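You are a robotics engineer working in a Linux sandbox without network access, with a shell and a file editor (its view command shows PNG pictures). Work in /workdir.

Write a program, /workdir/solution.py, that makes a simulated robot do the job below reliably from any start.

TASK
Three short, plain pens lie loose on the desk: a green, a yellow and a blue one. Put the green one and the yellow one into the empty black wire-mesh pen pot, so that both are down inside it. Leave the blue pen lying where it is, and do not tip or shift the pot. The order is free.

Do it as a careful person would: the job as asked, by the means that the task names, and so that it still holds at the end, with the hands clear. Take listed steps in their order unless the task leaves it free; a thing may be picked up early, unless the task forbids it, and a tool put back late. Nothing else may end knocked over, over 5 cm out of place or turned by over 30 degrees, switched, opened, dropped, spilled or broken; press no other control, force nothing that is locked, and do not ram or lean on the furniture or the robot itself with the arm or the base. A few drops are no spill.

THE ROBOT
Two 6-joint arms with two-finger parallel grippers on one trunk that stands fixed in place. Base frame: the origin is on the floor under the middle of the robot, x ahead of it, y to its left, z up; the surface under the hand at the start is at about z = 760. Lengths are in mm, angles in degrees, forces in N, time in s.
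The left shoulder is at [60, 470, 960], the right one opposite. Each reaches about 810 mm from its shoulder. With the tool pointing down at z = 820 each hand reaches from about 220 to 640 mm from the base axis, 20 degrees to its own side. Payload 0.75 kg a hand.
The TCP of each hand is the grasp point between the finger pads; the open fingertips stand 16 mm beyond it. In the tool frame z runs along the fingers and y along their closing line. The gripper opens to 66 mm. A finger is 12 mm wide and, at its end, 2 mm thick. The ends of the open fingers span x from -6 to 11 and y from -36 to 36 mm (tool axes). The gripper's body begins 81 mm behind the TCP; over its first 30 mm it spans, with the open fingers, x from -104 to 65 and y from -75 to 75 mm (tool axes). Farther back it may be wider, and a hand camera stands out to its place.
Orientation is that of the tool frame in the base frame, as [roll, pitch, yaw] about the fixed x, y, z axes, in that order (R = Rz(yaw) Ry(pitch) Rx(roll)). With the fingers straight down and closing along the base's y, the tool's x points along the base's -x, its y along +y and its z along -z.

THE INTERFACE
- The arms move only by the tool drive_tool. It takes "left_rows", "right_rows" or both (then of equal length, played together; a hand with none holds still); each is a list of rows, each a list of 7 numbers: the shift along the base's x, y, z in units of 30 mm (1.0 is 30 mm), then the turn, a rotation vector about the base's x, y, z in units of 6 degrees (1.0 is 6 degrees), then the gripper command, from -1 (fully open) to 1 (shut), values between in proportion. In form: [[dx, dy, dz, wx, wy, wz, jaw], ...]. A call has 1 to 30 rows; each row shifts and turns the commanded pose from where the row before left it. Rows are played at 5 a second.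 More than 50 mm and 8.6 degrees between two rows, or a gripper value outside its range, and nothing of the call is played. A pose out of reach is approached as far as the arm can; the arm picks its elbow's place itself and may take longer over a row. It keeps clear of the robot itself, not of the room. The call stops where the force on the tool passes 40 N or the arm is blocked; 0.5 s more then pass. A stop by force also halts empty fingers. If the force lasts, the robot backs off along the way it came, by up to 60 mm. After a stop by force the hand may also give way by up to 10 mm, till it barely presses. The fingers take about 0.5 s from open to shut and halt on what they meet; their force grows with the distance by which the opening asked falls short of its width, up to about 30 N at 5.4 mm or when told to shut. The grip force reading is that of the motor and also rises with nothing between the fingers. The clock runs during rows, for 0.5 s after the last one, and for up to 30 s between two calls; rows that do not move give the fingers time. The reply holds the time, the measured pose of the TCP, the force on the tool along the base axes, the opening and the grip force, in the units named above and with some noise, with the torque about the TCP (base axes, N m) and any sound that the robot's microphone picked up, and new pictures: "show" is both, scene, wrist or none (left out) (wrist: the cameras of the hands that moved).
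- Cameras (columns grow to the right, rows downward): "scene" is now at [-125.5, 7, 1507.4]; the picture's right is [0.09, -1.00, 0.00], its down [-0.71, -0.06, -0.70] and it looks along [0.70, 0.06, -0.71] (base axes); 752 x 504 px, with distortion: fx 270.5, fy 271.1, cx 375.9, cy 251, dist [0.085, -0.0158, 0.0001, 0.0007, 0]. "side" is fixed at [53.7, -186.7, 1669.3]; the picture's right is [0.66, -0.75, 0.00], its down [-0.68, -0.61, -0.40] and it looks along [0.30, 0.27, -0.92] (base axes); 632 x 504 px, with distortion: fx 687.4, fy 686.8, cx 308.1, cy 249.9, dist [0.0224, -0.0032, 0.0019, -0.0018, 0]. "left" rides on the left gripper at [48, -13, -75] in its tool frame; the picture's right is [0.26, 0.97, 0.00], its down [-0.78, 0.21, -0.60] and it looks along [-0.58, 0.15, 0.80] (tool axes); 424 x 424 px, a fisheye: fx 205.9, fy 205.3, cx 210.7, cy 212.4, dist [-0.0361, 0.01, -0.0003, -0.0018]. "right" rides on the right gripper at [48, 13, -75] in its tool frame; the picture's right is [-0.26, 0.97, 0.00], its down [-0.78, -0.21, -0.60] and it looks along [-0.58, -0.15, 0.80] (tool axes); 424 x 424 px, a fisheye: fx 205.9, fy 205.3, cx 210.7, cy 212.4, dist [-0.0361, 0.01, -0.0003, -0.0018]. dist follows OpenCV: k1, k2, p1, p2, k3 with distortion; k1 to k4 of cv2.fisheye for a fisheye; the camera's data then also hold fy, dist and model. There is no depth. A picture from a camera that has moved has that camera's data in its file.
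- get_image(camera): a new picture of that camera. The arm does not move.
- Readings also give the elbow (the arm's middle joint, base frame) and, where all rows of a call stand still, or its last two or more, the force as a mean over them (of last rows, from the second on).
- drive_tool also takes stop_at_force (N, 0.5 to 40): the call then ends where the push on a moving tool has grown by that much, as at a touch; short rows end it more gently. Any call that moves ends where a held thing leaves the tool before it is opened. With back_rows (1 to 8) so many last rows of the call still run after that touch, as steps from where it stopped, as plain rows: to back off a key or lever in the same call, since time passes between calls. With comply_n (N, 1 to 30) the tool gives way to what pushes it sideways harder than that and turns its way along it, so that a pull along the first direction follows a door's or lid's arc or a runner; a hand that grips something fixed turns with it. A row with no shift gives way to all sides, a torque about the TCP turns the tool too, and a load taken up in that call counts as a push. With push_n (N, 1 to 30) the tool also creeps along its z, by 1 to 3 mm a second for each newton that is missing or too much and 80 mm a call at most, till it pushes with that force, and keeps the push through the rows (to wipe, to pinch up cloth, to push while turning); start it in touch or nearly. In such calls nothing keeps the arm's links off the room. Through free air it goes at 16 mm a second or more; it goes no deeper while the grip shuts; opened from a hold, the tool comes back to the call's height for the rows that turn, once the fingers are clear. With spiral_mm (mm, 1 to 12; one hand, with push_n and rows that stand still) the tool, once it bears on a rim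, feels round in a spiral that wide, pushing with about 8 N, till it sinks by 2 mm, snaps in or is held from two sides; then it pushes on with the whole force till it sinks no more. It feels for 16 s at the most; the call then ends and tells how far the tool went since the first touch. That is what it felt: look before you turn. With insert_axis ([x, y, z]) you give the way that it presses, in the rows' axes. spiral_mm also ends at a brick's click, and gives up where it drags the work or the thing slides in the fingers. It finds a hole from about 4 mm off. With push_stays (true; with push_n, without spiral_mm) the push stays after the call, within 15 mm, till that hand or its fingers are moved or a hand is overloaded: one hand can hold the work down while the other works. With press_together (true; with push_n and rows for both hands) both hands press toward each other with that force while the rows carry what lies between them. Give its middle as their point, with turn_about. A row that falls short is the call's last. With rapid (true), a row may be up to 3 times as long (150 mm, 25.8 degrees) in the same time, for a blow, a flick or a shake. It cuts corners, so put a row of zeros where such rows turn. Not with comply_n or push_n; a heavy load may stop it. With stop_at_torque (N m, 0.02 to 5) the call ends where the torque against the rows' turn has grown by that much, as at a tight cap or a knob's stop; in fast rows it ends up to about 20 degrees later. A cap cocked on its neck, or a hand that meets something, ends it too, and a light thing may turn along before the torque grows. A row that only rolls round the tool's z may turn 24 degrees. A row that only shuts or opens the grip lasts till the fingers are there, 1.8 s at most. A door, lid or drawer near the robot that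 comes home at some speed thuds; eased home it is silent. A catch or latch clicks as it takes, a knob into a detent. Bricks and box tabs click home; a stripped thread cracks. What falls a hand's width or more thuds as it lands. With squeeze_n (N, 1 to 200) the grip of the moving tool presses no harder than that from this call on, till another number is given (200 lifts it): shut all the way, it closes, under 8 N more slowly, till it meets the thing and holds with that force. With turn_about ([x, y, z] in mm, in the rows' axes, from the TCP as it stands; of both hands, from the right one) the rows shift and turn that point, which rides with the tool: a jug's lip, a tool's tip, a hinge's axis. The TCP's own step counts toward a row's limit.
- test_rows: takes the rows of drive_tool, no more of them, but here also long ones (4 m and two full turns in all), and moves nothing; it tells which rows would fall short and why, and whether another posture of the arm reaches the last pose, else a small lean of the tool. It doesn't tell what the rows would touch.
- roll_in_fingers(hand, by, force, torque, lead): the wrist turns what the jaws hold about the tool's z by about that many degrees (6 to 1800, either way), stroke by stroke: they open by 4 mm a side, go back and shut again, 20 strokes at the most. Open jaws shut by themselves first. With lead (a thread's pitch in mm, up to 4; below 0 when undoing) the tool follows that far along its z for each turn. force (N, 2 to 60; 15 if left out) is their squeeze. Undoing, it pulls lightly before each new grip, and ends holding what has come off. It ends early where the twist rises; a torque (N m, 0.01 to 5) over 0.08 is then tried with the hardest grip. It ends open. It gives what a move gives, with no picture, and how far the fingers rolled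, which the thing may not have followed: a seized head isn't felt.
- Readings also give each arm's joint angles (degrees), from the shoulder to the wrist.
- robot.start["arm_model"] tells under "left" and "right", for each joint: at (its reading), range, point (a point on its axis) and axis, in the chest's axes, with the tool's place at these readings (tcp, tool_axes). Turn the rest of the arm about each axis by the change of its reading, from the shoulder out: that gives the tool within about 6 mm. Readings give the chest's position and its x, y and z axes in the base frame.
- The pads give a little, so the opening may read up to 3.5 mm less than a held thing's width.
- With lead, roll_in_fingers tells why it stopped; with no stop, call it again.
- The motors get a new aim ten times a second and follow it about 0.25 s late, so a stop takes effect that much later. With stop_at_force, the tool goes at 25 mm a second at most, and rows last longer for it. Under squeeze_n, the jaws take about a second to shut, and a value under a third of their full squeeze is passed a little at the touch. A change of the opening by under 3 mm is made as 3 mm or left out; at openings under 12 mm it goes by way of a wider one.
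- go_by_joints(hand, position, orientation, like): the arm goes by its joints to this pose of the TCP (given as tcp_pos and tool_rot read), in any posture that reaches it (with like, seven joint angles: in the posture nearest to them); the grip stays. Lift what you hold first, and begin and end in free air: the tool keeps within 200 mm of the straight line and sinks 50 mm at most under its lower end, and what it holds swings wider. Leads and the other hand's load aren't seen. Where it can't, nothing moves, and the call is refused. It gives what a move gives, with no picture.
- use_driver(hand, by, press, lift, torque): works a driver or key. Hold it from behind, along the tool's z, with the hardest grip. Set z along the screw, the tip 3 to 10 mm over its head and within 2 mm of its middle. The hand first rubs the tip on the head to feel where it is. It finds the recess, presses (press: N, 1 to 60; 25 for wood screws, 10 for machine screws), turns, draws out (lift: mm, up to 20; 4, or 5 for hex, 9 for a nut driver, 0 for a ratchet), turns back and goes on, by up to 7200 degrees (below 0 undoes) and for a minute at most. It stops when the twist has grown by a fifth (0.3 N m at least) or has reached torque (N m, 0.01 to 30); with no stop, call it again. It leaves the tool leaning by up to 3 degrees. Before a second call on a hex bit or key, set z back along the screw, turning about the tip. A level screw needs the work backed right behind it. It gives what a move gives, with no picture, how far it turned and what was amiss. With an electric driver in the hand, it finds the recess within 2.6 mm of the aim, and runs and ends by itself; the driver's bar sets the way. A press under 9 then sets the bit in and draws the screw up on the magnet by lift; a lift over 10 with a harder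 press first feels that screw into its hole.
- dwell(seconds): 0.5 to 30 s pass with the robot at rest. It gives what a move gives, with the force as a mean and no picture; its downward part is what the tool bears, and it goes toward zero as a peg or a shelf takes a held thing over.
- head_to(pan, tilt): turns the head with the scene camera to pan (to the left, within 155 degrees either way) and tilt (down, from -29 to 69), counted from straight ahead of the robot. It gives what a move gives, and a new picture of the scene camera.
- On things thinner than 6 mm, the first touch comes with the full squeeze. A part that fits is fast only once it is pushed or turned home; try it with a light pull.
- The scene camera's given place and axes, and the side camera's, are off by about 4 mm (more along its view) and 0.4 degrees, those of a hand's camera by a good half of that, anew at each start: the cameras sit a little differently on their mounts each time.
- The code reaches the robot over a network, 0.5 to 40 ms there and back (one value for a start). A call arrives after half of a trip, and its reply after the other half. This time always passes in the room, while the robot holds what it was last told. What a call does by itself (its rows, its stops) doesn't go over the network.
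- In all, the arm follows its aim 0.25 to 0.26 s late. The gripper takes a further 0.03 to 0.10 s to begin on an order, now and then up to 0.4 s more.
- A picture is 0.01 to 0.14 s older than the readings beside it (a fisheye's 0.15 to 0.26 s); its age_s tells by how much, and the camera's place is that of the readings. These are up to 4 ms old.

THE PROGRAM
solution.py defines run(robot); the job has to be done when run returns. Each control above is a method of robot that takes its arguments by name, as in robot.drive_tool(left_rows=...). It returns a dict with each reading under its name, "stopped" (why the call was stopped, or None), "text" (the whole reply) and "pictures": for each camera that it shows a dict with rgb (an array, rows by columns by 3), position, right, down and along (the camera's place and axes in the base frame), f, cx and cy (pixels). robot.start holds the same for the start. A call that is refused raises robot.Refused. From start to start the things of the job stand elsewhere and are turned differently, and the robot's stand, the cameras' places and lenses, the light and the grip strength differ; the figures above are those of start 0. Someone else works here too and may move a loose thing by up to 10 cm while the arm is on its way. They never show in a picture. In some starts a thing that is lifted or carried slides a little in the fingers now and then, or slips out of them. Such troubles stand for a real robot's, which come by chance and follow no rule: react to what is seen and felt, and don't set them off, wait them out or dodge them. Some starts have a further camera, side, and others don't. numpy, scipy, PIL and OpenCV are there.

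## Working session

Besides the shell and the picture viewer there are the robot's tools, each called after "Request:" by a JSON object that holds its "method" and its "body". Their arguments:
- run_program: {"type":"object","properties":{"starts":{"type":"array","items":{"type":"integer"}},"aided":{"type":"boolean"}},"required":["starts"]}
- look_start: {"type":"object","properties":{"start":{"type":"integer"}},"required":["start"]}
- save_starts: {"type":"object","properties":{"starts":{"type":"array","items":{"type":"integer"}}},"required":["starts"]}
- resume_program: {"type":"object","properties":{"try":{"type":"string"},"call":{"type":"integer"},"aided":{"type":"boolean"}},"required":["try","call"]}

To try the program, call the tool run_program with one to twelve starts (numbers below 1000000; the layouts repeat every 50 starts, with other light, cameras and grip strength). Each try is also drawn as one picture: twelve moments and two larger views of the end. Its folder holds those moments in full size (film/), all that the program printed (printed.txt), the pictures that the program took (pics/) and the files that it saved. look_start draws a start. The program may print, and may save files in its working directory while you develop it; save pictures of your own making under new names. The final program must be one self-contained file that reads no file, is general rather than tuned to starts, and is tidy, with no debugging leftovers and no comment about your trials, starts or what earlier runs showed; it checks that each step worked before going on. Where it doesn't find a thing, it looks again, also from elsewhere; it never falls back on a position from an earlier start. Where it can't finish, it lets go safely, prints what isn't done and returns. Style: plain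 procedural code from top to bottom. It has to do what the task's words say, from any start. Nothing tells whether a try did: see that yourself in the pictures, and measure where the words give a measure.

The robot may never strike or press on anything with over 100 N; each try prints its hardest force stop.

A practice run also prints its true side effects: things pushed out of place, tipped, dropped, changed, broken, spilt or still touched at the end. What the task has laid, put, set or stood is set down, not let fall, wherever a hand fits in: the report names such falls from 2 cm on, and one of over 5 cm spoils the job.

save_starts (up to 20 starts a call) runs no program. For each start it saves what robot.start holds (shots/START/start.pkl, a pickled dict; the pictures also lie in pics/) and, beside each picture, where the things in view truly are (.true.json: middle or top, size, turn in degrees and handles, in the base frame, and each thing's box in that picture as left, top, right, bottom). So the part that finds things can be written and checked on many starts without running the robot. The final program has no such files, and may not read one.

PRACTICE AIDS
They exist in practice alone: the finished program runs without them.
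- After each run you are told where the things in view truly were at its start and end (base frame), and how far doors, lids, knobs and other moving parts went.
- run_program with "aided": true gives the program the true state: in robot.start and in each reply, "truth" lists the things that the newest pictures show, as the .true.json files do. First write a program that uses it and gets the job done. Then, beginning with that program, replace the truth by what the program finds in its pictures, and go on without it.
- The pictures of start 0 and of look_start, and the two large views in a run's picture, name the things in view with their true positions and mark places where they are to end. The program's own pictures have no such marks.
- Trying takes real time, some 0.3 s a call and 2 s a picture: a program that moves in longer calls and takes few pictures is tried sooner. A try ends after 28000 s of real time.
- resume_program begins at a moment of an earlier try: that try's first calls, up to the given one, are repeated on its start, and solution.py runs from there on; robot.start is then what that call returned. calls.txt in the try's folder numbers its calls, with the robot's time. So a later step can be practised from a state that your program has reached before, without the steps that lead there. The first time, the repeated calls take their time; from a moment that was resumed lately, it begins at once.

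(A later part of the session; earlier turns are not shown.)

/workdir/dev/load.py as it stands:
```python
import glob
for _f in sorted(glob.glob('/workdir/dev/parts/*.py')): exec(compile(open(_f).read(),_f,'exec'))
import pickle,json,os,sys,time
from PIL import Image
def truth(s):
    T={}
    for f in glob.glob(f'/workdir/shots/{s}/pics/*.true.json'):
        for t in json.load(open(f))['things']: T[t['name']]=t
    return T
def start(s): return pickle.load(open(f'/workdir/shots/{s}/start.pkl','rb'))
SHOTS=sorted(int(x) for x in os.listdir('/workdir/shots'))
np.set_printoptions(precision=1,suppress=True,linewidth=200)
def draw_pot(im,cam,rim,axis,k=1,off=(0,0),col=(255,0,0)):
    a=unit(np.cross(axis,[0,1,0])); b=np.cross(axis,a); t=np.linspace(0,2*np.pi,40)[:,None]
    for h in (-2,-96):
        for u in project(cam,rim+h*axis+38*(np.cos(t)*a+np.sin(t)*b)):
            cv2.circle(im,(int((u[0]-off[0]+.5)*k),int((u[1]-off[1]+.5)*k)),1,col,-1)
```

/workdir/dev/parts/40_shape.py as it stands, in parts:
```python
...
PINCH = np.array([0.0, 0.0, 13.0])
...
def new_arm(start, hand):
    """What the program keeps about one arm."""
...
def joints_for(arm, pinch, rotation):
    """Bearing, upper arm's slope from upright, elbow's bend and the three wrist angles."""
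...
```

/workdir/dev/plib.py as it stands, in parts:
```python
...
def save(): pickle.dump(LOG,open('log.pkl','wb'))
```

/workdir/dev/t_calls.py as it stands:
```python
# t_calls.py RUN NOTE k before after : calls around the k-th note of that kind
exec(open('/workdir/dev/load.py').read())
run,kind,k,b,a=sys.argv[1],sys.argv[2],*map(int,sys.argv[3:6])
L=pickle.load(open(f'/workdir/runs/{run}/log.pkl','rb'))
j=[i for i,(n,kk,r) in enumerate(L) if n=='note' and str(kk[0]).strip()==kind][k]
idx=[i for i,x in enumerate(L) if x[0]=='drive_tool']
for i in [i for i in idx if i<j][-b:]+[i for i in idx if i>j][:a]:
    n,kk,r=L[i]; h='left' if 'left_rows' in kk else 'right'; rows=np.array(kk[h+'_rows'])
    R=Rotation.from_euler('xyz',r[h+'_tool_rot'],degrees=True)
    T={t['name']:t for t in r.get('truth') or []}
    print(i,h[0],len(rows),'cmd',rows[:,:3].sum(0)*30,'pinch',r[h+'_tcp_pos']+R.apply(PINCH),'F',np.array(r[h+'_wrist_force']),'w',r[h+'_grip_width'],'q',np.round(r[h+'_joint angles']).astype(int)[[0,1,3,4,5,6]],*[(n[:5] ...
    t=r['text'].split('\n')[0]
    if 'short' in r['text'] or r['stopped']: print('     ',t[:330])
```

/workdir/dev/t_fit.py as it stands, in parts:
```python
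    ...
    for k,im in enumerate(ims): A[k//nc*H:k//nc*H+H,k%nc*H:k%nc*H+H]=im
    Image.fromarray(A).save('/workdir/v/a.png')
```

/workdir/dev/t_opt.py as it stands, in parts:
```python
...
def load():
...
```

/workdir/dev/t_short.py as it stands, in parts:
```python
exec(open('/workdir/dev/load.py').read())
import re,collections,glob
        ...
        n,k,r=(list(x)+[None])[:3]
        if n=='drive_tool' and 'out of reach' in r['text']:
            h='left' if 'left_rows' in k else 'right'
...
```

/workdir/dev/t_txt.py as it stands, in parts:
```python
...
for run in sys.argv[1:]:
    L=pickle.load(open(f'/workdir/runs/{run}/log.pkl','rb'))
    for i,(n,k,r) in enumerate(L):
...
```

View /workdir/runs/022_start10/film/05_192s.png

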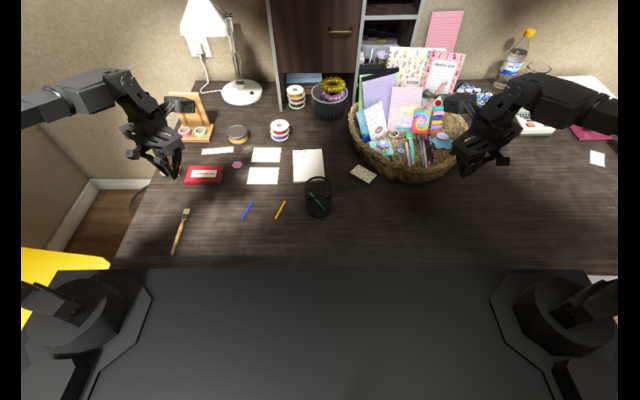

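```bash
cd /workdir; ls dev/probe; grep -l test_rows dev/probe/* dev/*.py runs/*/solution.py | head; for f in $(grep -l test_rows runs/*/solution.py | head -3); do d=$(dirname $f); echo $d; head -c 2500 $d/printed.txt; done
```

```text
bg.py
grip.py
plat.py
rim.py
dev/probe/plat.py
dev/p1.py
dev/p2.py
runs/002_start2/solution.py
runs/003_start1/solution.py
runs/003_start6/solution.py
runs/013_start0/solution.py
runs/014_start0/solution.py
runs/015_start0/solution.py
runs/016_start0/solution.py
runs/002_start2
start t 0.0 [323.7, 143.7, 1044.1] [179.5, -0.5, 179.9] F [-0.3, -0.5, 0.4] w 66.0 0.0 q [51.1, 12.3, 0.0, 77.1, 0.1, 91.4, 50.9] None
zero t 1.0 [323.7, 143.7, 1044.1] [179.5, -0.5, 179.9] F [-2.1, 1.1, -1.1] w 66.0 0.0 q [51.1, 12.3, 0.0, 77.1, 0.1, 91.4, 50.9] None
zero t 1.9 [323.7, 143.7, 1044.2] [179.5, -0.5, 179.9] F [-1.6, 2.2, -1.5] w 66.0 0.0 q [51.0, 12.3, 0.0, 77.1, 0.1, 91.4, 50.9] None
zero t 2.9 [323.7, 143.7, 1044.2] [179.5, -0.5, 179.9] F [-2.1, 1.8, -1.0] w 66.0 0.1 q [51.0, 12.3, 0.0, 77.1, 0.1, 91.4, 50.9] None
time: 2.9
left_tcp_pos: [323.7, 143.7, 1044.2]
left_tool_rot: [179.5, -0.5, 179.9]
left_wrist_force: [-2.1, 1.8, -1.0]
left_mean force: [-1.55, 1.65, -1.29]
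left_ft_torque: [-0.11, -0.17, 0.03]
left_grip_width: 66.0
left_gripper_force: 0.1
left_joint angles: [51.0, 12.3, 0.0, 77.1, 0.1, 91.4, 50.9]
left_elbow: [137.1, 374.8, 1240.1]
right_tcp_pos: [329.7, -128.6, 1043.9]
right_tool_rot: [-179.4, -0.4, -179.9]
right_wrist_force: [1.7, 1.9, 3.1]
right_mean force: [2.02, 2.65, 2.01]
right_ft_torque: [-0.18, 0.17, -0.01]
right_grip_width: 66.0
right_gripper_force: 0.0
right_joint angles: [51.7, 15.5, 0.0, 72.5, 0.0, 92.7, 51.5]
right_elbow: [144.9, -362.0, 1233.1]
left joints allow a turn about the tool's z of: [220.0, -120.0]
chest position: [0.0, -0.0, 960.1]
chest axes: [[1.0, 0.0, 0.0], [0.0, 1.0, 0.0], [0.0, 0.0, 1.0]]
head pan, tilt: [5.3, 51.7]
x1 t 3.6 [349.8, 144.3, 1045.5] [179.7, -0.3, -180.0] F [-13.0, 13.3, -9.0] w 66.0 0.0 q [48.3, 15.5, 0.0, 72.1, 0.1, 92.8, 48.2] None
x1 t 4.3 [380.8, 144.7, 1046.7] [179.7, -0.4, 179.9] F [-14.9, 14.3, -9.1] w 66.0 0.0 q [45.3, 20.2, 0.0, 64.8, 0.1, 95.4, 45.3] None
x-1 t 5.1 [357.5, 143.4, 1037.3] [178.6, -1.4, 179.9] F [15.3, -15.3, 6.7] w 66.0 0.1 q [47.6, 17.9, 0.0, 70.2, 0.1, 93.9, 47.5] None
x-1 t 5.8 [326.2, 142.1, 1037.6] [178.6, -1.3, 179.9] F [13.9, -15.6, 6.5] w 66.0 0.0 q [50.9, 13.8, 0.0, 76.2, 0.1, 92.0, 50.8] None
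z0.1 t 6.6 [324.8, 142.7, 1037.3] [178.5, -1.4, 179.9] F [3.5, -3.8, -4.7] w 66.0 0.0 q [51.0, 13.6, 0.0, 76.6, 0.1, 92.0, 50.9] None
z0.1 t 7.3 [324.0, 143.3, 1039.4] [178.3, -1.5, 179.9] F [-0.6, 1.7, -9.3] w 66.0 0.1 q [51.0, 13.5, 0.0, 76.2, 0.1, 92.5, 50.9] None
z0.1 t 8.1 [323.9, 143.6, 1040.8] [178.3, -1.6, 179.9] F [-1.7, 1.0, -9.9] w 66.0 0.1 q [51.0, 13.5, 0.0, 76.0, 0.1, 92.8, 50.9] None
z-0.1 t 8.8 [323.9, 143.3, 1041.3] [178.3, -1.5, 179.9] F [5.7, -6.4, -0.8] w 66.0 0.0 q [51.0, 13.5, 0.0, 75.9, 0.1, 92.9, 50.9] None
z-0.1 t 9.6 [325.4, 141.8, 10runs/003_start1
l above dp [-4.4  3.1  2.5] q [47.7 19.3 76.1  0.  84.6 47.6] dq [ 0.1  -1.12  1.25 -0.04 -0.15  0.06] fk [ 0.5  0.2 -0.1] F [-12.6, 13.1, -3.6] None
90 every row is in reach
-90 left hand would fall short: row 6, 7 (row 6: joint 6 at its end (1 is at the shoulder); short by 2.0 mm and 9.0 degrees; another posture of the arm reaches the last pose)
l turn dp [-2.1  2.4  1.9] q [ 47.1  20.5  74.3   1.1  86.2 -42.9] dq [-0.5   0.07 -0.54  1.13  1.44 -0.45] fk [ 0.3 -0.2  0.4] F [-10.4, 12.0, -2.8] None
l turn dp [-0.9  2.3  2.6] q [  47.5   21.5   72.7   -0.2   87.9 -152. ] dq [-0.11  1.08 -2.15 -0.18  3.21  0.44] fk [0.6 0.3 0. ] F [-2.6, 3.6, 0.8] None
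l tilt dp [ 0.5  2.  -9.6] q [  54.7    9.3  103.3  -23.1   48.2 -132.7] dq [-0.03  2.21 -1.99  0.79  3.45 -1.08] fk [ 0.2  0.1 -0.1] F [11.4, -14.8, 0.9] None
l z150 dp [0.1 1.5 8.4] q [  54.8   11.1  108.2  -27.1   40.3 -127.1] dq [ 0.07 -0.26 -1.84  1.43  3.65 -1.58] fk [ 0.3  0.4 -0.3] F [1.8, -1.9, 7.6] None
l z110 dp [-0.1  1.6  8.8] q [  54.9   15.1  111.2  -31.9   34.2 -121.2] dq [ 0.17 -0.62 -1.53  2.14  3.58 -2.29] fk [ 0.2  0.2 -0.1] F [1.5, -2.6, 7.9] None
l z80 dp [-1.1  0.8  8.9] q [  55.    18.7  112.7  -36.5   30.  -115.6] dq [ 0.26 -0.79 -1.39  3.2   3.49 -3.13] fk [ 0.7  0.4 -0. ] F [1.9, -2.6, 6.3] None
l z50 dp [-1.1  1.2  9.7] q [  55.1   22.5  113.8  -42.6   26.2 -108.7] dq [ 0.36 -1.15 -1.09  4.51  3.3  -4.39] fk [ 0.2 -0.1  0.2] F [2.5, -3.4, 6.4] None
l z35 dp [-1.   0.8  8.9] q [  55.1   24.9  114.   -46.4   24.4 -104.5] dq [ 0.36 -0.96 -1.07  5.17  3.05 -5.  ] fk [ 0.3  0.1 -0.6] F [2.4, -2.6, 6.5] None
l z40 dp [-2.2  1.2  2.8] q [  55.1   24.9  114.   -45.5   24.5 -105.4] dq [ 0.36 -0.21 -1.02  4.52  2.65 -4.24] fk [ 0.4  0.1 -0.2] F [2.6, -2.0, -0.8] None
l z45 dp [-3.6  3.1 -3.2] q [  55.1   24.9  114.   -44.3   25.  -106.8] dq [ 0.36  0.53 -0.96  4.22  2.63 -4.02] fk [ 0.4  0.  -0.2] F [3.4, -3.4, -5.2] None
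l z50 dp [-5.2  4.9 -9.2] q [  55.1   24.9  114.   -43.1   25.5 -108.1] dq [ 0.36  1.25 -0.88  4.    2.6  -3.77] fk [ 0.5 -0.  -0.2] F [4.1, -4.2, -9.8] None
l z55 dp [ -6.    6.3 -11.5] q [  55.1   24.4  114.   -41.9   26.2 -109.6] dq [ 0.36  1.47 -0.79  3.83  2.74 -3.78] fk [ 0.6 -0.1 -0. ] F [2.0, -3.2, -9.7] None
l z60 dp [ -6.1   6.5 -12.5] q [  55.1   23.8  114.   -40.7   26.8 -110.9] dq [ 0.36  1.58 -0.68  3.72  2.76 -3.65] fk [-0.   0.4 -0.4] F [0.8, -0.6, -10.3] None
l z65 dp [ -6.3   6.7 -12.9] q [  55.1   23.1  114.   -39.8   27.3 -111.9] dq [ 0.36  1.58 -0.56  3runs/003_start6
l above dp [-4.5  3.2  2.2] q [38.8 19.9 75.1  0.1 85.2 38.6] dq [ 0.07 -1.03  1.01  0.07  0.19 -0.08] fk [-0.1 -0.5  0.8] F [-15.1, 10.1, -4.1] None
90 every row is in reach
-90 left hand would fall short: row 7 (row 7: joint 6 at its end (1 is at the shoulder); short by 1.0 mm and 24.0 degrees; another posture of the arm reaches the last pose)
l turn dp [-3.1  2.9  0.8] q [ 38.3  20.8  74.1   0.9  86.2 -51.8] dq [-0.44 -0.15  0.03  0.93  1.19 -0.5 ] fk [-0.1  0.1  0.3] F [-16.9, 11.8, -6.6] None
l turn dp [-1.6  2.5  1. ] q [  38.8   21.5   73.    -0.3   87.1 -160.8] dq [ 0.05  0.57 -1.1  -0.29  2.17  0.49] fk [-0.3 -0.2  0.2] F [4.1, -1.6, 3.6] None
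l tilt dp [ -1.1   1.7 -11.2] q [  44.     8.2  105.2  -18.1   43.7 -145.1] dq [ 0.25  1.97 -1.3  -0.12  2.91  0.29] fk [-0.1  0.4 -0.2] F [13.0, -11.9, -0.7] None
l z150 dp [-1.4  1.   5.7] q [  44.    10.2  110.1  -21.5   35.  -140.6] dq [ 0.25 -0.36 -1.15  0.7   2.75 -0.45] fk [ 0.1 -0.1  0.1] F [2.9, -2.8, 7.4] None
l z110 dp [-2.2  2.2  6. ] q [  44.    14.2  113.3  -26.2   28.5 -135.1] dq [ 0.25 -0.78 -0.65  1.42  2.72 -1.14] fk [-0.3 -0.  -0.1] F [2.0, -2.4, 6.7] None
l z80 dp [-1.6  1.6  7. ] q [  44.    17.9  114.7  -31.3   24.  -129.5] dq [ 0.25 -0.91 -0.62  2.41  2.7  -2.17] fk [-0.4  0.3 -0.5] F [1.5, -1.6, 6.9] None
l z50 dp [-0.5  1.4  5.9] q [  43.9   22.3  115.4  -38.5   19.7 -122. ] dq [ 0.15 -0.74 -0.71  4.06  2.35 -4.04] fk [-0.2 -0.  -0.3] F [1.4, -3.6, 5.7] None
l z35 dp [-0.6  2.2  5.7] q [  43.9   24.4  115.8  -43.8   17.8 -116.3] dq [ 0.15 -0.88 -0.49  4.58  2.15 -4.42] fk [-0.1 -0.3  0.1] F [2.2, -2.2, 6.5] None
l z40 dp [-2.5  3.3 -0.6] q [  43.9   24.4  115.9  -42.1   18.2 -118. ] dq [ 0.15 -0.12 -0.34  4.22  2.01 -3.97] fk [-0.4  0.1 -0.1] F [-0.3, 0.0, -1.7] None
l z45 dp [-4.4  5.  -6.9] q [  43.9   24.4  115.9  -40.5   18.8 -119.6] dq [ 0.15  0.63 -0.28  3.88  2.04 -3.55] fk [-0.3  0.1 -0. ] F [2.9, -1.4, -5.0] None
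l z50 dp [ -5.8   6.2 -12.7] q [  43.9   24.4  115.9  -39.3   19.3 -120.9] dq [ 0.15  1.37 -0.21  3.24  1.95 -2.92] fk [-0.4  0.3 -0.2] F [6.8, -5.5, -9.7] None
l z55 dp [ -6.3   6.7 -12.9] q [  43.9   23.6  115.9  -37.8   19.9 -122.5] dq [ 0.15  1.29 -0.11  3.03  1.94 -2.72] fk [-0.2 -0.1  0.2] F [4.6, -4.5, -11.1] None
l z60 dp [ -6.6   6.8 -13.4] q [  43.9   22.9  115.9  -36.6   20.5 -123.8] dq [ 0.15  1.31 -0.01  2.62  1.91 -2.33] fk [-0.2  0.1  0.1] F [5.5, -4.1, -10.2] None
l z65 dp [ -7.6   8.  -13.6] q [  43.9   22.1  115.9  -35.    21.5 -125.5] dq [ 0.15  1
```

```bash
cd /workdir; cat dev/probe/plat.py; for r in 013 014 015 016; do echo == $r; head -c 1500 runs/${r}_start0/printed.txt; done
```

```text
def run(robot):
    arm = new_arm(robot.start, 'left')
    here,now=tool_pose(arm); tcp=here-now.apply(PINCH)
    def test(P,rot):
        t=P-rot.apply(PINCH); a=np.array([400,t[1],1000.])
        rv=(rot*now.inv()).as_rotvec(degrees=True)
        if rv[2]>0 and abs(rv[2])>100: rv=rv-360*unit(rv)
        rows=[[*((a-tcp)/30),*(rv/6),0],[(t[0]-a[0])/30,0,0,0,0,0,0],[0,0,(t[2]-a[2])/30,0,0,0,0]]
        return robot.test_rows(left_rows=[[float(v) for v in r] for r in rows])['text']
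    body=hand_points(24.)
    for hd,tilt,roll in ((0,38,0),(-20,38,0),(20,38,0),(-40,38,0),(-20,32,0),(-20,38,15),(-20,38,-15),(60,38,0),(90,38,0),(-20,26,0)):
        rot=tool_rotation(hd,tilt,roll); lo,hi=200.,400.
        for _ in range(8):
            x=(lo+hi)/2
            if 'every' in test(np.array([x,120,748.]),rot): hi=x
            else: lo=x
        P=np.array([hi,120,748.])+rot.apply(body)
        note(hd,tilt,roll,hi,[round(P[P[:,2]<z,0].min()) for z in (790,800,815,830)])
== 013
== 014
== 015
== 016
```

```bash
cd /workdir; for r in 013 014 015 016; do echo == $r; head -c 1500 runs/${r}_start0/notes.txt; done
```

```text
== 013
{'stopped': None, 'text': "left hand would fall short: row 2 (row 2: the arm would meet the robot's body; short by 4.0 mm and 0.0 degrees; no clear posture reaches the last pose from here; it does with the tool turned by [-11.0, -7.0, -7.0] degrees about the base axes)", 'left hand would fall short': "row 2 (row 2: the arm would meet the robot's body; short by 4.0 mm and 0.0 degrees; no clear posture reaches the last pose from here; it does with the tool turned by [-11.0, -7.0, -7.0] degrees about the base axes)", 'pictures': {}}
-20 38 765 ['left hand would fa', 'left hand would fa', 'left hand would fa', 'left hand would fa', 'left hand would fa', 'left hand would fa', 'left hand would fa']
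-20 38 800 ['every row is in re', 'every row is in re', 'every row is in re', 'every row is in re', 'every row is in re', 'every row is in re', 'left hand would fa']
{'stopped': None, 'text': 'every row is in reach', 'every row is in reach': '', 'pictures': {}}
-20 38 840 ['every row is in re', 'every row is in re', 'every row is in re', 'every row is in re', 'every row is in re', 'every row is in re', 'every row is in re']
-20 38 880 ['every row is in re', 'every row is in re', 'every row is in re', 'every row is in re', 'every row is in re', 'every row is in re', 'every row is in re']
-20 38 920 ['every row is in re', 'every row is in re', 'every row is in re', 'every row is in re', 'every row is in re', 'every row is in re', 'every row is in re']
-20 38 960 ['every row is in re', 'eve== 014
left hand would fall short: row 1, 2, 3 (row 1: joint 6 at its end (1 is at the shoulder); short by 30.0 mm and 61.0 degrees; no clear posture reaches
120 0 38 ['row 1, 2, 3 (row 1: joint 6 at i', 'row 1, 2, 3 (row 1: joint 6 at i', 'row 1, 2, 3 (row 1: joint 6 at i', 'row 1, 2, 3 (row 1: joint 6 at i', 'row 1, 2, 3 (row 1: joint 6 at i', 'row 1, 2, 3 (row 1: joint 6 at i', 'row 1, 2, 3 (row 1: joint 6 at i']
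left hand would fall short: row 1, 2, 3 (row 1: joint 6 at its end (1 is at the shoulder); short by 20.0 mm and 37.0 degrees; no clear posture reaches
120 -20 38 ['row 1, 2, 3 (row 1: joint 6 at i', 'row 1, 2, 3 (row 1: joint 6 at i', 'row 1, 2, 3 (row 1: joint 6 at i', 'row 1, 2, 3 (row 1: joint 6 at i', 'row 1, 2, 3 (row 1: joint 6 at i', 'row 1, 2, 3 (row 1: joint 6 at i', 'row 1, 2, 3 (row 1: joint 6 at i']
left hand would fall short: row 1, 2, 3 (row 1: joint 6 at its end (1 is at the shoulder); short by 29.0 mm and 58.0 degrees; no clear posture reaches
120 0 28 ['row 1, 2, 3 (row 1: joint 6 at i', 'row 1, 2, 3 (row 1: joint 6 at i', 'row 1, 2, 3 (row 1: joint 6 at i', 'row 1, 2, 3 (row 1: joint 6 at i', 'row 1, 2, 3 (row 1: joint 6 at i', 'row 1, 2, 3 (row 1: joint 6 at i', 'row 1, 2, 3 (row 1: joint 6 at i']
left hand would fall short: row 1, 2, 3 (row 1: joint 6 at its end (1 is at the shoulder); short by 27.0 mm and 54.0 degrees; no clear posture reaches
120 0 15 ['row 1, 2, 3 (row 1: joint 6 at i', 'row 1, 2, 3 (row 1: joint 6 at i', 'row 1, 2, 3 (row 1: joint== 015
left hand would fall short: row 3 (row 3: the arm would meet the robot's body; short by 75.0 mm and 0.0 degrees; no clear posture reaches the last pos
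120 0 38 ['-', '-', 797, 805, 805, 805, 805]
left hand would fall short: row 3 (row 3: the arm would meet the robot's body; short by 75.0 mm and 0.0 degrees; no clear posture reaches the last pos
120 -20 38 ['-', '-', 794, 805, 805, 805, 814]
left hand would fall short: row 3 (row 3: the arm would meet the robot's body; short by 50.0 mm and 0.0 degrees; no clear posture reaches the last pos
120 0 28 ['-', '-', '-', 777, 780, 780, 791]
left hand would fall short: row 3 (row 3: the arm would meet the robot's body; short by 18.0 mm and 0.0 degrees; no clear posture reaches the last pos
120 0 15 ['-', '-', '-', '-', 748, 748, 768]
every row is in reach
120 60 38 ['-', '-', '-', '-', '-', 804, 821]
250 0 38 ['-', '-', 797, 805, 805, 805, 805]
250 -20 38 ['-', '-', 794, 805, 805, 805, 814]
250 0 28 ['-', '-', '-', 777, 780, 780, 791]
250 0 15 ['-', '-', '-', '-', 748, 748, 768]
250 60 38 ['-', '-', '-', '-', '-', 804, 821]
== 016
0 38 0 347.66 [188, 181, 181, 181]
-20 38 0 343.75 [185, 178, 178, 178]
20 38 0 343.75 [185, 178, 178, 178]
-40 38 0 321.09 [182, 177, 177, 177]
-20 32 0 338.28 [195, 189, 178, 178]
-20 38 15 346.88 [178, 178, 178, 178]
-20 38 -15 340.62 [185, 179, 179, 179]
60 38 0 282.81 [181, 178, 177, 170]
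90 38 0 400.0 [360, 360, 328, 328]
-20 26 0 332.03 [197, 192, 188, 179]
```

```bash
cd /workdir; python3 dev/t_calls.py 022_start12 TROUBLE 0 13 4 green | cut -c1-260; echo; python3 dev/t_calls.py 022_start11 shut 0 11 2 green | cut -c1-260;  echo; python3 dev/t_calls.py 022_start11 shut 1 11 2 yellow | cut -c1-260
```

```text
32 r 5 cmd [-11.9  -2.7  -1.6] pinch [ 312.5 -178.1  970.4] F [ 7.8 12.5 -0.4] w 22.1 q [  61   -9  122  -31   44 -115] ('green', [450.0, -120.0, 763.0], 760.0) ('pen p', [432.0, -14.0, 809.0], 760.0)
38 r 7 cmd [ 55.1  -3.5 -98.2] pinch [ 365.5 -182.3  882.6] F [-0.3  2.9  7. ] w 22.1 q [ 53   5 127 -54  25 -96] ('green', [450.0, -120.0, 763.0], 760.0) ('pen p', [432.0, -14.0, 809.0], 760.0)
43 r 5 cmd [ 38.1  17.1 -56.6] pinch [ 400.4 -168.5  822.2] F [-7.9 -8.5  3.7] w 22.1 q [ 50  19 123 -74  20 -75] ('green', [450.0, -120.0, 763.0], 760.0) ('pen p', [432.0, -14.0, 809.0], 760.0)
48 r 5 cmd [ 32.1  17.6 -39.4] pinch [ 433.6 -150.1  782.7] F [-7.9 -5.8  6.5] w 22.1 q [ 49  29 115 -83  20 -67] ('green', [450.0, -120.0, 763.0], 760.0) ('pen p', [432.0, -14.0, 809.0], 760.0)
52 r 3 cmd [-1.4  6.6 -7.2] pinch [ 432.6 -145.4  774.9] F [-5.4 -7.9  7.3] w 22.1 q [ 49  31 114 -86  20 -64] ('green', [450.0, -120.0, 763.0], 760.0) ('pen p', [432.0, -14.0, 809.0], 760.0)
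53 r 3 cmd [ 0.3  0.6 -3.1] pinch [ 433.3 -144.2  772.8] F [-6.4 -9.   7.7] w 22.1 q [ 49  31 114 -86  20 -64] ('green', [450.0, -120.0, 763.0], 760.0) ('pen p', [432.0, -14.0, 809.0], 760.0)
55 r 3 cmd [ 0.3  0.5 -3. ] pinch [ 433.6 -143.9  770. ] F [-4.9 -8.4  8.1] w 22.1 q [ 49  32 113 -87  20 -62] ('green', [450.0, -120.0, 763.0], 760.0) ('pen p', [432.0, -14.0, 809.0], 760.0)
57 r 3 cmd [ 0.4  0.5 -3. ] pinch [ 433.5 -143.8  767. ] F [-6.3 -8.   7.4] w 22.1 q [ 49  32 113 -88  20 -61] ('green', [450.0, -120.0, 763.0], 760.0) ('pen p', [432.0, -14.0, 809.0], 760.0)
59 r 3 cmd [ 0.4  0.5 -3. ] pinch [ 434.3 -143.   765.4] F [-7.1 -8.8  9.5] w 22.3 q [ 49  33 113 -89  20 -60] ('green', [450.0, -120.0, 763.0], 760.0) ('pen p', [432.0, -14.0, 809.0], 760.0)
61 r 3 cmd [ 0.4  0.5 -3. ] pinch [ 435.  -141.5  765.7] F [-13.5 -13.2  16. ] w 22.5 q [ 50  33 113 -90  20 -59] ('green', [450.0, -120.0, 763.0], 760.0) ('pen p', [432.0, -14.0, 809.0], 760.0)
63 r 3 cmd [ 0.4  0.4 -3. ] pinch [ 435.2 -141.2  765.7] F [-18.7 -16.6  22.6] w 22.8 q [ 50  33 113 -90  20 -58] ('green', [450.0, -120.0, 763.0], 760.0) ('pen p', [432.0, -14.0, 809.0], 760.0)
65 r 1 cmd [0.  0.  6.3] pinch [ 435.1 -141.4  765.4] F [-11.5 -11.2  11.5] w 22.5 q [ 50  33 113 -88  20 -61] ('green', [450.0, -120.0, 763.0], 760.0) ('pen p', [432.0, -14.0, 809.0], 760.0)
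67 r 4 cmd [0. 0. 0.] pinch [ 435.6 -142.5  765.3] F [0.  0.5 1. ] w 11.5 q [ 49  33 113 -88  20 -62] ('green', [450.0, -119.0, 763.0], 759.0) ('pen p', [432.0, -14.0, 809.0], 760.0)
      time: 69.6
70 r 4 cmd [0. 0. 0.] pinch [ 436.5 -142.7  765.7] F [ 0.4 -1.2  0.5] w 5.3 q [ 49  33 113 -88  20 -60] ('green', [451.0, -120.0, 764.0], 759.0) ('pen p', [432.0, -14.0, 809.0], 760.0)
71 r 6 cmd [ 0.1 -0.5 35.2] pinch [ 433.7 -143.4  789.9] F [  7.3   8.8 -11. ] w 5.3 q [ 50  29 113 -75  21 -75] ('green', [450.0, -121.0, 788.0], 783.0) ('pen p', [432.0, -14.0, 809.0], 760.0)
72 r 9 cmd [  0.9   0.3 171.3] pinch [ 437.  -141.4  958. ] F [ 0.   1.4 -8.2] w 5.3 q [  49   10  103  -33   38 -122] ('green', [460.0, -121.0, 962.0], 957.0) ('pen p', [432.0, -14.0, 809.0], 760.0)
73 r 30 cmd [ -88.3 -160.7   22.9] pinch [ 346.1 -301.5  990.8] F [11.6  8.6  1.2] w 5.3 q [ 33  -6 108  -4  76 -17] ('green', [338.0, -318.0, 970.0], 940.0) ('pen p', [432.0, -14.0, 809.0], 760.0)

49 r 5 cmd [ 29.7  13.3 -38.4] pinch [ 369.7 -143.9  781.8] F [-7.8 -7.4  7.2] w 22.1 q [ 56  25 123 -91  21 -53] ('green', [400.0, -120.0, 763.0], 760.0) ('pen p', [366.0, 30.0, 809.0], 760.0)
53 r 3 cmd [ 2.5  3.1 -6.1] pinch [ 372.3 -140.3  775.9] F [-5.6 -8.8  7.4] w 22.1 q [ 56  27 122 -91  21 -52] ('green', [400.0, -120.0, 763.0], 760.0) ('pen p', [366.0, 30.0, 809.0], 760.0)
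54 r 3 cmd [ 0.4  0.4 -3. ] pinch [ 374.  -139.   774.1] F [-3.3 -7.   6.7] w 22.1 q [ 56  27 122 -92  22 -51] ('green', [400.0, -120.0, 763.0], 760.0) ('pen p', [366.0, 30.0, 809.0], 760.0)
56 r 3 cmd [ 0.4  0.4 -3. ] pinch [ 373.4 -138.9  771.1] F [-4.3 -8.4  7.1] w 22.1 q [ 56  28 122 -93  22 -50] ('green', [400.0, -120.0, 763.0], 760.0) ('pen p', [366.0, 30.0, 809.0], 760.0)
58 r 3 cmd [ 0.4  0.4 -3. ] pinch [ 373.9 -138.6  767.9] F [-5.9 -8.2  7.7] w 22.1 q [ 56  28 122 -94  22 -49] ('green', [400.0, -120.0, 763.0], 760.0) ('pen p', [366.0, 30.0, 809.0], 760.0)
60 r 3 cmd [ 0.4  0.4 -3. ] pinch [ 374.1 -138.1  764.4] F [-6.  -8.5  7.7] w 22.1 q [ 56  29 121 -95  22 -48] ('green', [400.0, -120.0, 763.0], 760.0) ('pen p', [366.0, 30.0, 809.0], 760.0)
62 r 3 cmd [ 0.4  0.4 -3. ] pinch [ 374.4 -137.6  762.6] F [-4.9 -8.4  8.3] w 22.1 q [ 56  29 121 -96  22 -47] ('green', [400.0, -120.0, 763.0], 760.0) ('pen p', [366.0, 30.0, 809.0], 760.0)
64 r 3 cmd [ 0.4  0.4 -3. ] pinch [ 375.3 -136.8  762.8] F [ -8.  -11.5  13. ] w 22.1 q [ 56  30 121 -97  22 -46] ('green', [400.0, -120.0, 763.0], 760.0) ('pen p', [366.0, 30.0, 809.0], 760.0)
66 r 3 cmd [ 0.4  0.4 -3. ] pinch [ 376.  -135.9  762.5] F [-13.8 -14.3  19.9] w 22.7 q [ 57  30 121 -98  22 -44] ('green', [400.0, -120.0, 763.0], 760.0) ('pen p', [366.0, 30.0, 809.0], 760.0)
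68 r 1 cmd [0.  0.  5.9] pinch [ 376.  -136.1  762.4] F [-8.3 -7.5  7.6] w 21.8 q [ 57  30 121 -97  22 -46] ('green', [400.0, -120.0, 763.0], 760.0) ('pen p', [366.0, 30.0, 809.0], 760.0)
70 r 4 cmd [0. 0. 0.] pinch [ 377.1 -137.3  762.3] F [-5.4 -6.8  6.8] w 5.4 q [ 56  30 121 -96  22 -47] ('green', [400.0, -120.0, 763.0], 760.0) ('pen p', [366.0, 30.0, 809.0], 760.0)
72 r 6 cmd [-0.1  0.1 39.4] pinch [ 375.8 -138.   787.8] F [  7.1  11.5 -10.1] w 5.4 q [ 56  25 121 -83  22 -60] ('green', [400.0, -121.0, 789.0], 785.0) ('pen p', [366.0, 30.0, 809.0], 760.0)
73 r 9 cmd [  0.6   0.7 173.2] pinch [ 375.9 -133.4  957. ] F [-0.4  0.6 -9.9] w 5.4 q [  57    4  111  -36   39 -113] ('green', [402.0, -121.0, 959.0], 955.0) ('pen p', [366.0, 30.0, 809.0], 760.0)

134 l 5 cmd [ 32.  -13.6 -57.9] pinch [338.6 161.9 823.7] F [-7.6  8.8  5. ] w 22.1 q [ 58  14 131 -82  20 -60] ('pen p', [366.0, 30.0, 809.0], 760.0) ('yello', [400.0, 120.0, 763.0], 760.0)
139 l 5 cmd [ 26.2 -16.4 -40.7] pinch [363.2 145.2 782.8] F [-9.   8.8  6.5] w 22.1 q [ 56  24 125 -93  19 -50] ('pen p', [366.0, 30.0, 809.0], 760.0) ('yello', [400.0, 120.0, 763.0], 760.0)
143 l 3 cmd [ 2.8 -4.8 -7.1] pinch [366.5 140.4 776.1] F [-6.   9.7  7.5] w 22.1 q [ 56  26 124 -96  19 -47] ('pen p', [366.0, 30.0, 809.0], 760.0) ('yello', [400.0, 120.0, 763.0], 760.0)
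144 l 3 cmd [ 0.4 -0.5 -3. ] pinch [366.6 139.5 772.9] F [-4.5  8.8  7.3] w 22.1 q [ 56  27 124 -97  20 -45] ('pen p', [366.0, 30.0, 809.0], 760.0) ('yello', [400.0, 120.0, 763.0], 760.0)
146 l 3 cmd [ 0.4 -0.5 -3. ] pinch [366.9 138.6 769.2] F [-5.2  8.8  7.3] w 22.1 q [ 56  27 123 -99  20 -44] ('pen p', [366.0, 30.0, 809.0], 760.0) ('yello', [400.0, 120.0, 763.0], 760.0)
148 l 3 cmd [ 0.4 -0.5 -3. ] pinch [366.9 138.5 766.2] F [-4.4  7.2  7.1] w 22.1 q [  56   28  123 -100   20  -42] ('pen p', [366.0, 30.0, 809.0], 760.0) ('yello', [400.0, 120.0, 763.0], 760.0)
150 l 3 cmd [ 0.4 -0.5 -3. ] pinch [367.4 138.2 762.4] F [-5.8  9.8  9.9] w 22.1 q [  56   29  123 -101   20  -41] ('pen p', [366.0, 30.0, 809.0], 760.0) ('yello', [400.0, 120.0, 763.0], 760.0)
152 l 3 cmd [ 0.4 -0.5 -3. ] pinch [367.5 137.  762.1] F [-7.3 11.1 12.3] w 22.1 q [  56   29  123 -102   20  -40] ('pen p', [366.0, 30.0, 809.0], 760.0) ('yello', [400.0, 120.0, 763.0], 760.0)
154 l 3 cmd [ 0.4 -0.5 -3. ] pinch [369.  135.5 761.9] F [-13.   16.1  18.5] w 22.4 q [  56   29  123 -103   20  -39] ('pen p', [366.0, 30.0, 809.0], 760.0) ('yello', [400.0, 120.0, 763.0], 760.0)
156 l 1 cmd [0.  0.  5.6] pinch [368.9 135.6 761.9] F [-6.2  8.   5.8] w 21.8 q [  56   29  122 -101   20  -42] ('pen p', [366.0, 30.0, 809.0], 760.0) ('yello', [400.0, 120.0, 763.0], 760.0)
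158 l 4 cmd [0. 0. 0.] pinch [369.3 135.6 761.8] F [-4.1  7.1  5.3] w 5.4 q [  56   29  122 -100   20  -42] ('pen p', [366.0, 30.0, 809.0], 760.0) ('yello', [399.0, 117.0, 763.0], 759.0)
160 l 6 cmd [ 0.1 -0.  39.1] pinch [369.  136.9 788.6] F [  6.6 -13.2 -10.6] w 5.4 q [ 56  24 122 -87  20 -56] ('pen p', [366.0, 30.0, 809.0], 760.0) ('yello', [400.0, 121.0, 790.0], 786.0)
161 l 9 cmd [  1.2  -0.1 172.6] pinch [371.5 135.8 957.3] F [-1.3  0.3 -9.9] w 5.4 q [  56    3  113  -33   37 -115] ('pen p', [366.0, 30.0, 809.0], 760.0) ('yello', [402.0, 125.0, 957.0], 952.0)
```

```bash
cd /workdir; cat > dev/t_lead.py <<'E'
exec(open('/workdir/dev/load.py').read())
import matplotlib; matplotlib.use('Agg'); import matplotlib.pyplot as plt
D=[]
for run in sys.argv[1:]:
    L=pickle.load(open(f'/workdir/runs/{run}/log.pkl','rb'))
    st=L[0][2]; arms={h:new_arm(st,h) for h in('left','right')}
    def pose(r,h):
        R=Rotation.from_euler('xyz',r[h+'_tool_rot'],degrees=True); return np.array(r[h+'_tcp_pos']),R
    def J(h,p): return joints_for(arms[h],p[0]+p[1].apply(PINCH),p[1])
    cmd={h:pose(st,h) for h in arms}; prev={h:J(h,cmd[h]) for h in arms}
    for i,(n,k,r) in enumerate(L):
        if n!='drive_tool': continue
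        h='left' if 'left_rows' in k else 'right'
        p,R=cmd[h]
        for row in k[h+'_rows']:
            p=p+30*np.array(row[:3]); R=Rotation.from_rotvec(6*np.array(row[3:6]),degrees=True)*R
        if r['stopped'] : p,R=pose(r,h)
        cmd[h]=(p,R)
        if 'out of reach' in r['text']: break
        q=J(h,pose(r,h)); D.append(np.r_[J(h,cmd[h])-q,q-prev[h],q,h=='left',i,sys.argv.index(run)]); prev[h]=q
D=np.array(D)
fig,ax=plt.subplots(2,3,figsize=(16,9))
for j in range(6):
    a=ax.flat[j]; a.scatter(np.arcsinh(D[:,6+j]/0.3),D[:,j],c=D[:,20]*2+D[:,18],s=8,cmap='tab20'); a.set_title(f'j{j}'); a.grid(); a.set_ylim(*np.percentile(D[:,j],[1,99])*1.3)
plt.tight_layout(); plt.savefig('/workdir/v/a.png',dpi=80)
E
python3 dev/t_lead.py 022_start4 022_start11 022_start12 022_start13 022_start2
```

```text
Traceback (most recent call last):
  File "/workdir/dev/t_lead.py", line 2, in <module>
    import matplotlib; matplotlib.use('Agg'); import matplotlib.pyplot as plt
    ^^^^^^^^^^^^^^^^^
ModuleNotFoundError: No module named 'matplotlib'
```

```bash
cd /workdir; python3 - <<'E'
s=open('dev/t_lead.py').read()
s=s.replace("import matplotlib; matplotlib.use('Agg'); import matplotlib.pyplot as plt\n","")
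s=s[:s.index('fig,ax=')]+'''
np.save('/workdir/v/D.npy',D)
np.set_printoptions(precision=2,suppress=True,linewidth=200)
for j in range(6):
    print('joint',j)
    for lo,hi in ((-999,-10),(-10,-2),(-2,-0.3),(-0.3,-0.06),(-0.06,0.06),(0.06,0.3),(0.3,2),(2,10),(10,999)):
        m=(D[:,6+j]>lo)&(D[:,6+j]<=hi)
        if m.sum()>3: print('  moved',lo,hi,m.sum(),np.percentile(D[m,j],[5,25,50,75,95]))
'''
open('dev/t_lead.py','w').write(s)
E
python3 dev/t_lead.py 022_start4 022_start11 022_start12 022_start13 022_start2
```

```text
joint 0
  moved -999 -10 39 [-0.89 -0.48 -0.1   0.32  0.54]
  moved -10 -2 42 [-0.84 -0.35  0.05  0.43  0.67]
  moved -2 -0.3 18 [-0.55 -0.27  0.28  0.48  0.69]
  moved -0.3 -0.06 69 [-0.55 -0.3   0.02  0.46  0.59]
  moved -0.06 0.06 168 [-0.52 -0.26 -0.06  0.33  0.58]
  moved 0.06 0.3 63 [-0.46 -0.29 -0.16  0.18  0.57]
  moved 0.3 2 26 [-0.5  -0.25  0.08  0.4   0.6 ]
  moved 2 10 36 [-0.54 -0.33  0.1   0.56  0.86]
  moved 10 999 39 [-0.72 -0.22  0.1   0.43  1.07]
joint 1
  moved -999 -10 68 [-2.53 -1.88 -1.35 -0.48 -0.15]
  moved -10 -2 38 [-3.73 -1.82 -1.39 -0.69 -0.34]
  moved -2 -0.3 23 [-4.1  -2.26 -1.67 -1.35 -0.05]
  moved -0.3 -0.06 25 [-1.98 -1.38 -1.13 -0.17  1.81]
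  moved -0.06 0.06 85 [-2.72 -0.67 -0.09  1.02  1.63]
  moved 0.06 0.3 45 [-1.17  0.85  1.59  2.09  2.48]
  moved 0.3 2 100 [-1.31  0.74  1.29  1.64  1.83]
  moved 2 10 42 [-0.97  0.46  0.77  1.26  1.81]
  moved 10 999 74 [-1.78  0.45  0.99  1.23  1.75]
joint 2
  moved -999 -10 57 [-1.47 -0.62  0.04  0.98  4.48]
  moved -10 -2 61 [-1.39 -0.76 -0.13  0.33  2.72]
  moved -2 -0.3 47 [-1.62 -1.13 -0.36  0.18  3.3 ]
  moved -0.3 -0.06 85 [-1.24 -0.76 -0.33 -0.05  0.33]
  moved -0.06 0.06 64 [-1.19 -0.63 -0.03  0.41  1.53]
  moved 0.06 0.3 48 [-0.73 -0.1   0.28  0.54  1.36]
  moved 0.3 2 34 [-0.82 -0.44  0.28  1.43  3.18]
  moved 2 10 54 [-0.92 -0.05  1.08  2.07  3.4 ]
  moved 10 999 50 [0.15 0.64 0.88 2.01 2.72]
joint 3
  moved -999 -10 53 [-8.82 -6.64 -0.98  1.03  8.41]
  moved -10 -2 32 [-8.09 -5.14 -1.79 -0.56  8.08]
  moved -2 -0.3 114 [-9.49 -5.84 -0.76  1.23  1.94]
  moved -0.3 -0.06 42 [-8.44 -0.33  0.28  1.31  7.11]
  moved -0.06 0.06 43 [-1.86 -0.96  0.25  0.84  1.68]
  moved 0.06 0.3 31 [-1.52 -1.15 -0.29  1.48  2.1 ]
  moved 0.3 2 96 [-6.72 -0.9   0.76  1.81 10.44]
  moved 2 10 36 [-2.41 -0.52  1.79  9.56 12.37]
  moved 10 999 53 [-7.1  -0.85  0.33  5.55 11.22]
joint 4
  moved -999 -10 56 [-3.71 -2.27 -0.67  0.05  0.66]
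  moved -10 -2 75 [-3.55 -1.81 -0.7  -0.2   0.9 ]
  moved -2 -0.3 45 [-3.61 -2.84 -0.46 -0.07  1.51]
  moved -0.3 -0.06 56 [-2.83 -0.39  0.12  1.21  2.05]
  moved -0.06 0.06 97 [-2.16 -0.34  0.1   0.7   1.87]
  moved 0.06 0.3 47 [-2.07 -0.15  0.1   0.41  1.71]
  moved 0.3 2 33 [-4.06 -0.54 -0.14  0.19  0.61]
  moved 2 10 27 [-3.9  -2.56 -0.74 -0.13  0.43]
  moved 10 999 64 [-3.45 -1.67 -0.93 -0.48  0.25]
joint 5
  moved -999 -10 55 [-9.67 -1.5   0.62  1.9   7.42]
  moved -10 -2 44 [-12.84  -8.81  -0.97   0.94   7.84]
  moved -2 -0.3 80 [-10.18  -6.51  -1.08   0.4    6.29]
  moved -0.3 -0.06 40 [-2.1  -1.38 -0.94  0.85  1.61]
  moved -0.06 0.06 48 [-1.68 -1.21 -0.8   1.18  1.77]
  moved 0.06 0.3 43 [-1.92 -1.07 -0.3   1.34  8.76]
  moved 0.3 2 99 [-1.77 -0.74  1.27  7.03  9.46]
  moved 2 10 31 [-8.39 -1.07  1.18  6.72  8.26]
  moved 10 999 60 [-7.32 -1.61  0.06  5.14  8.8 ]
```

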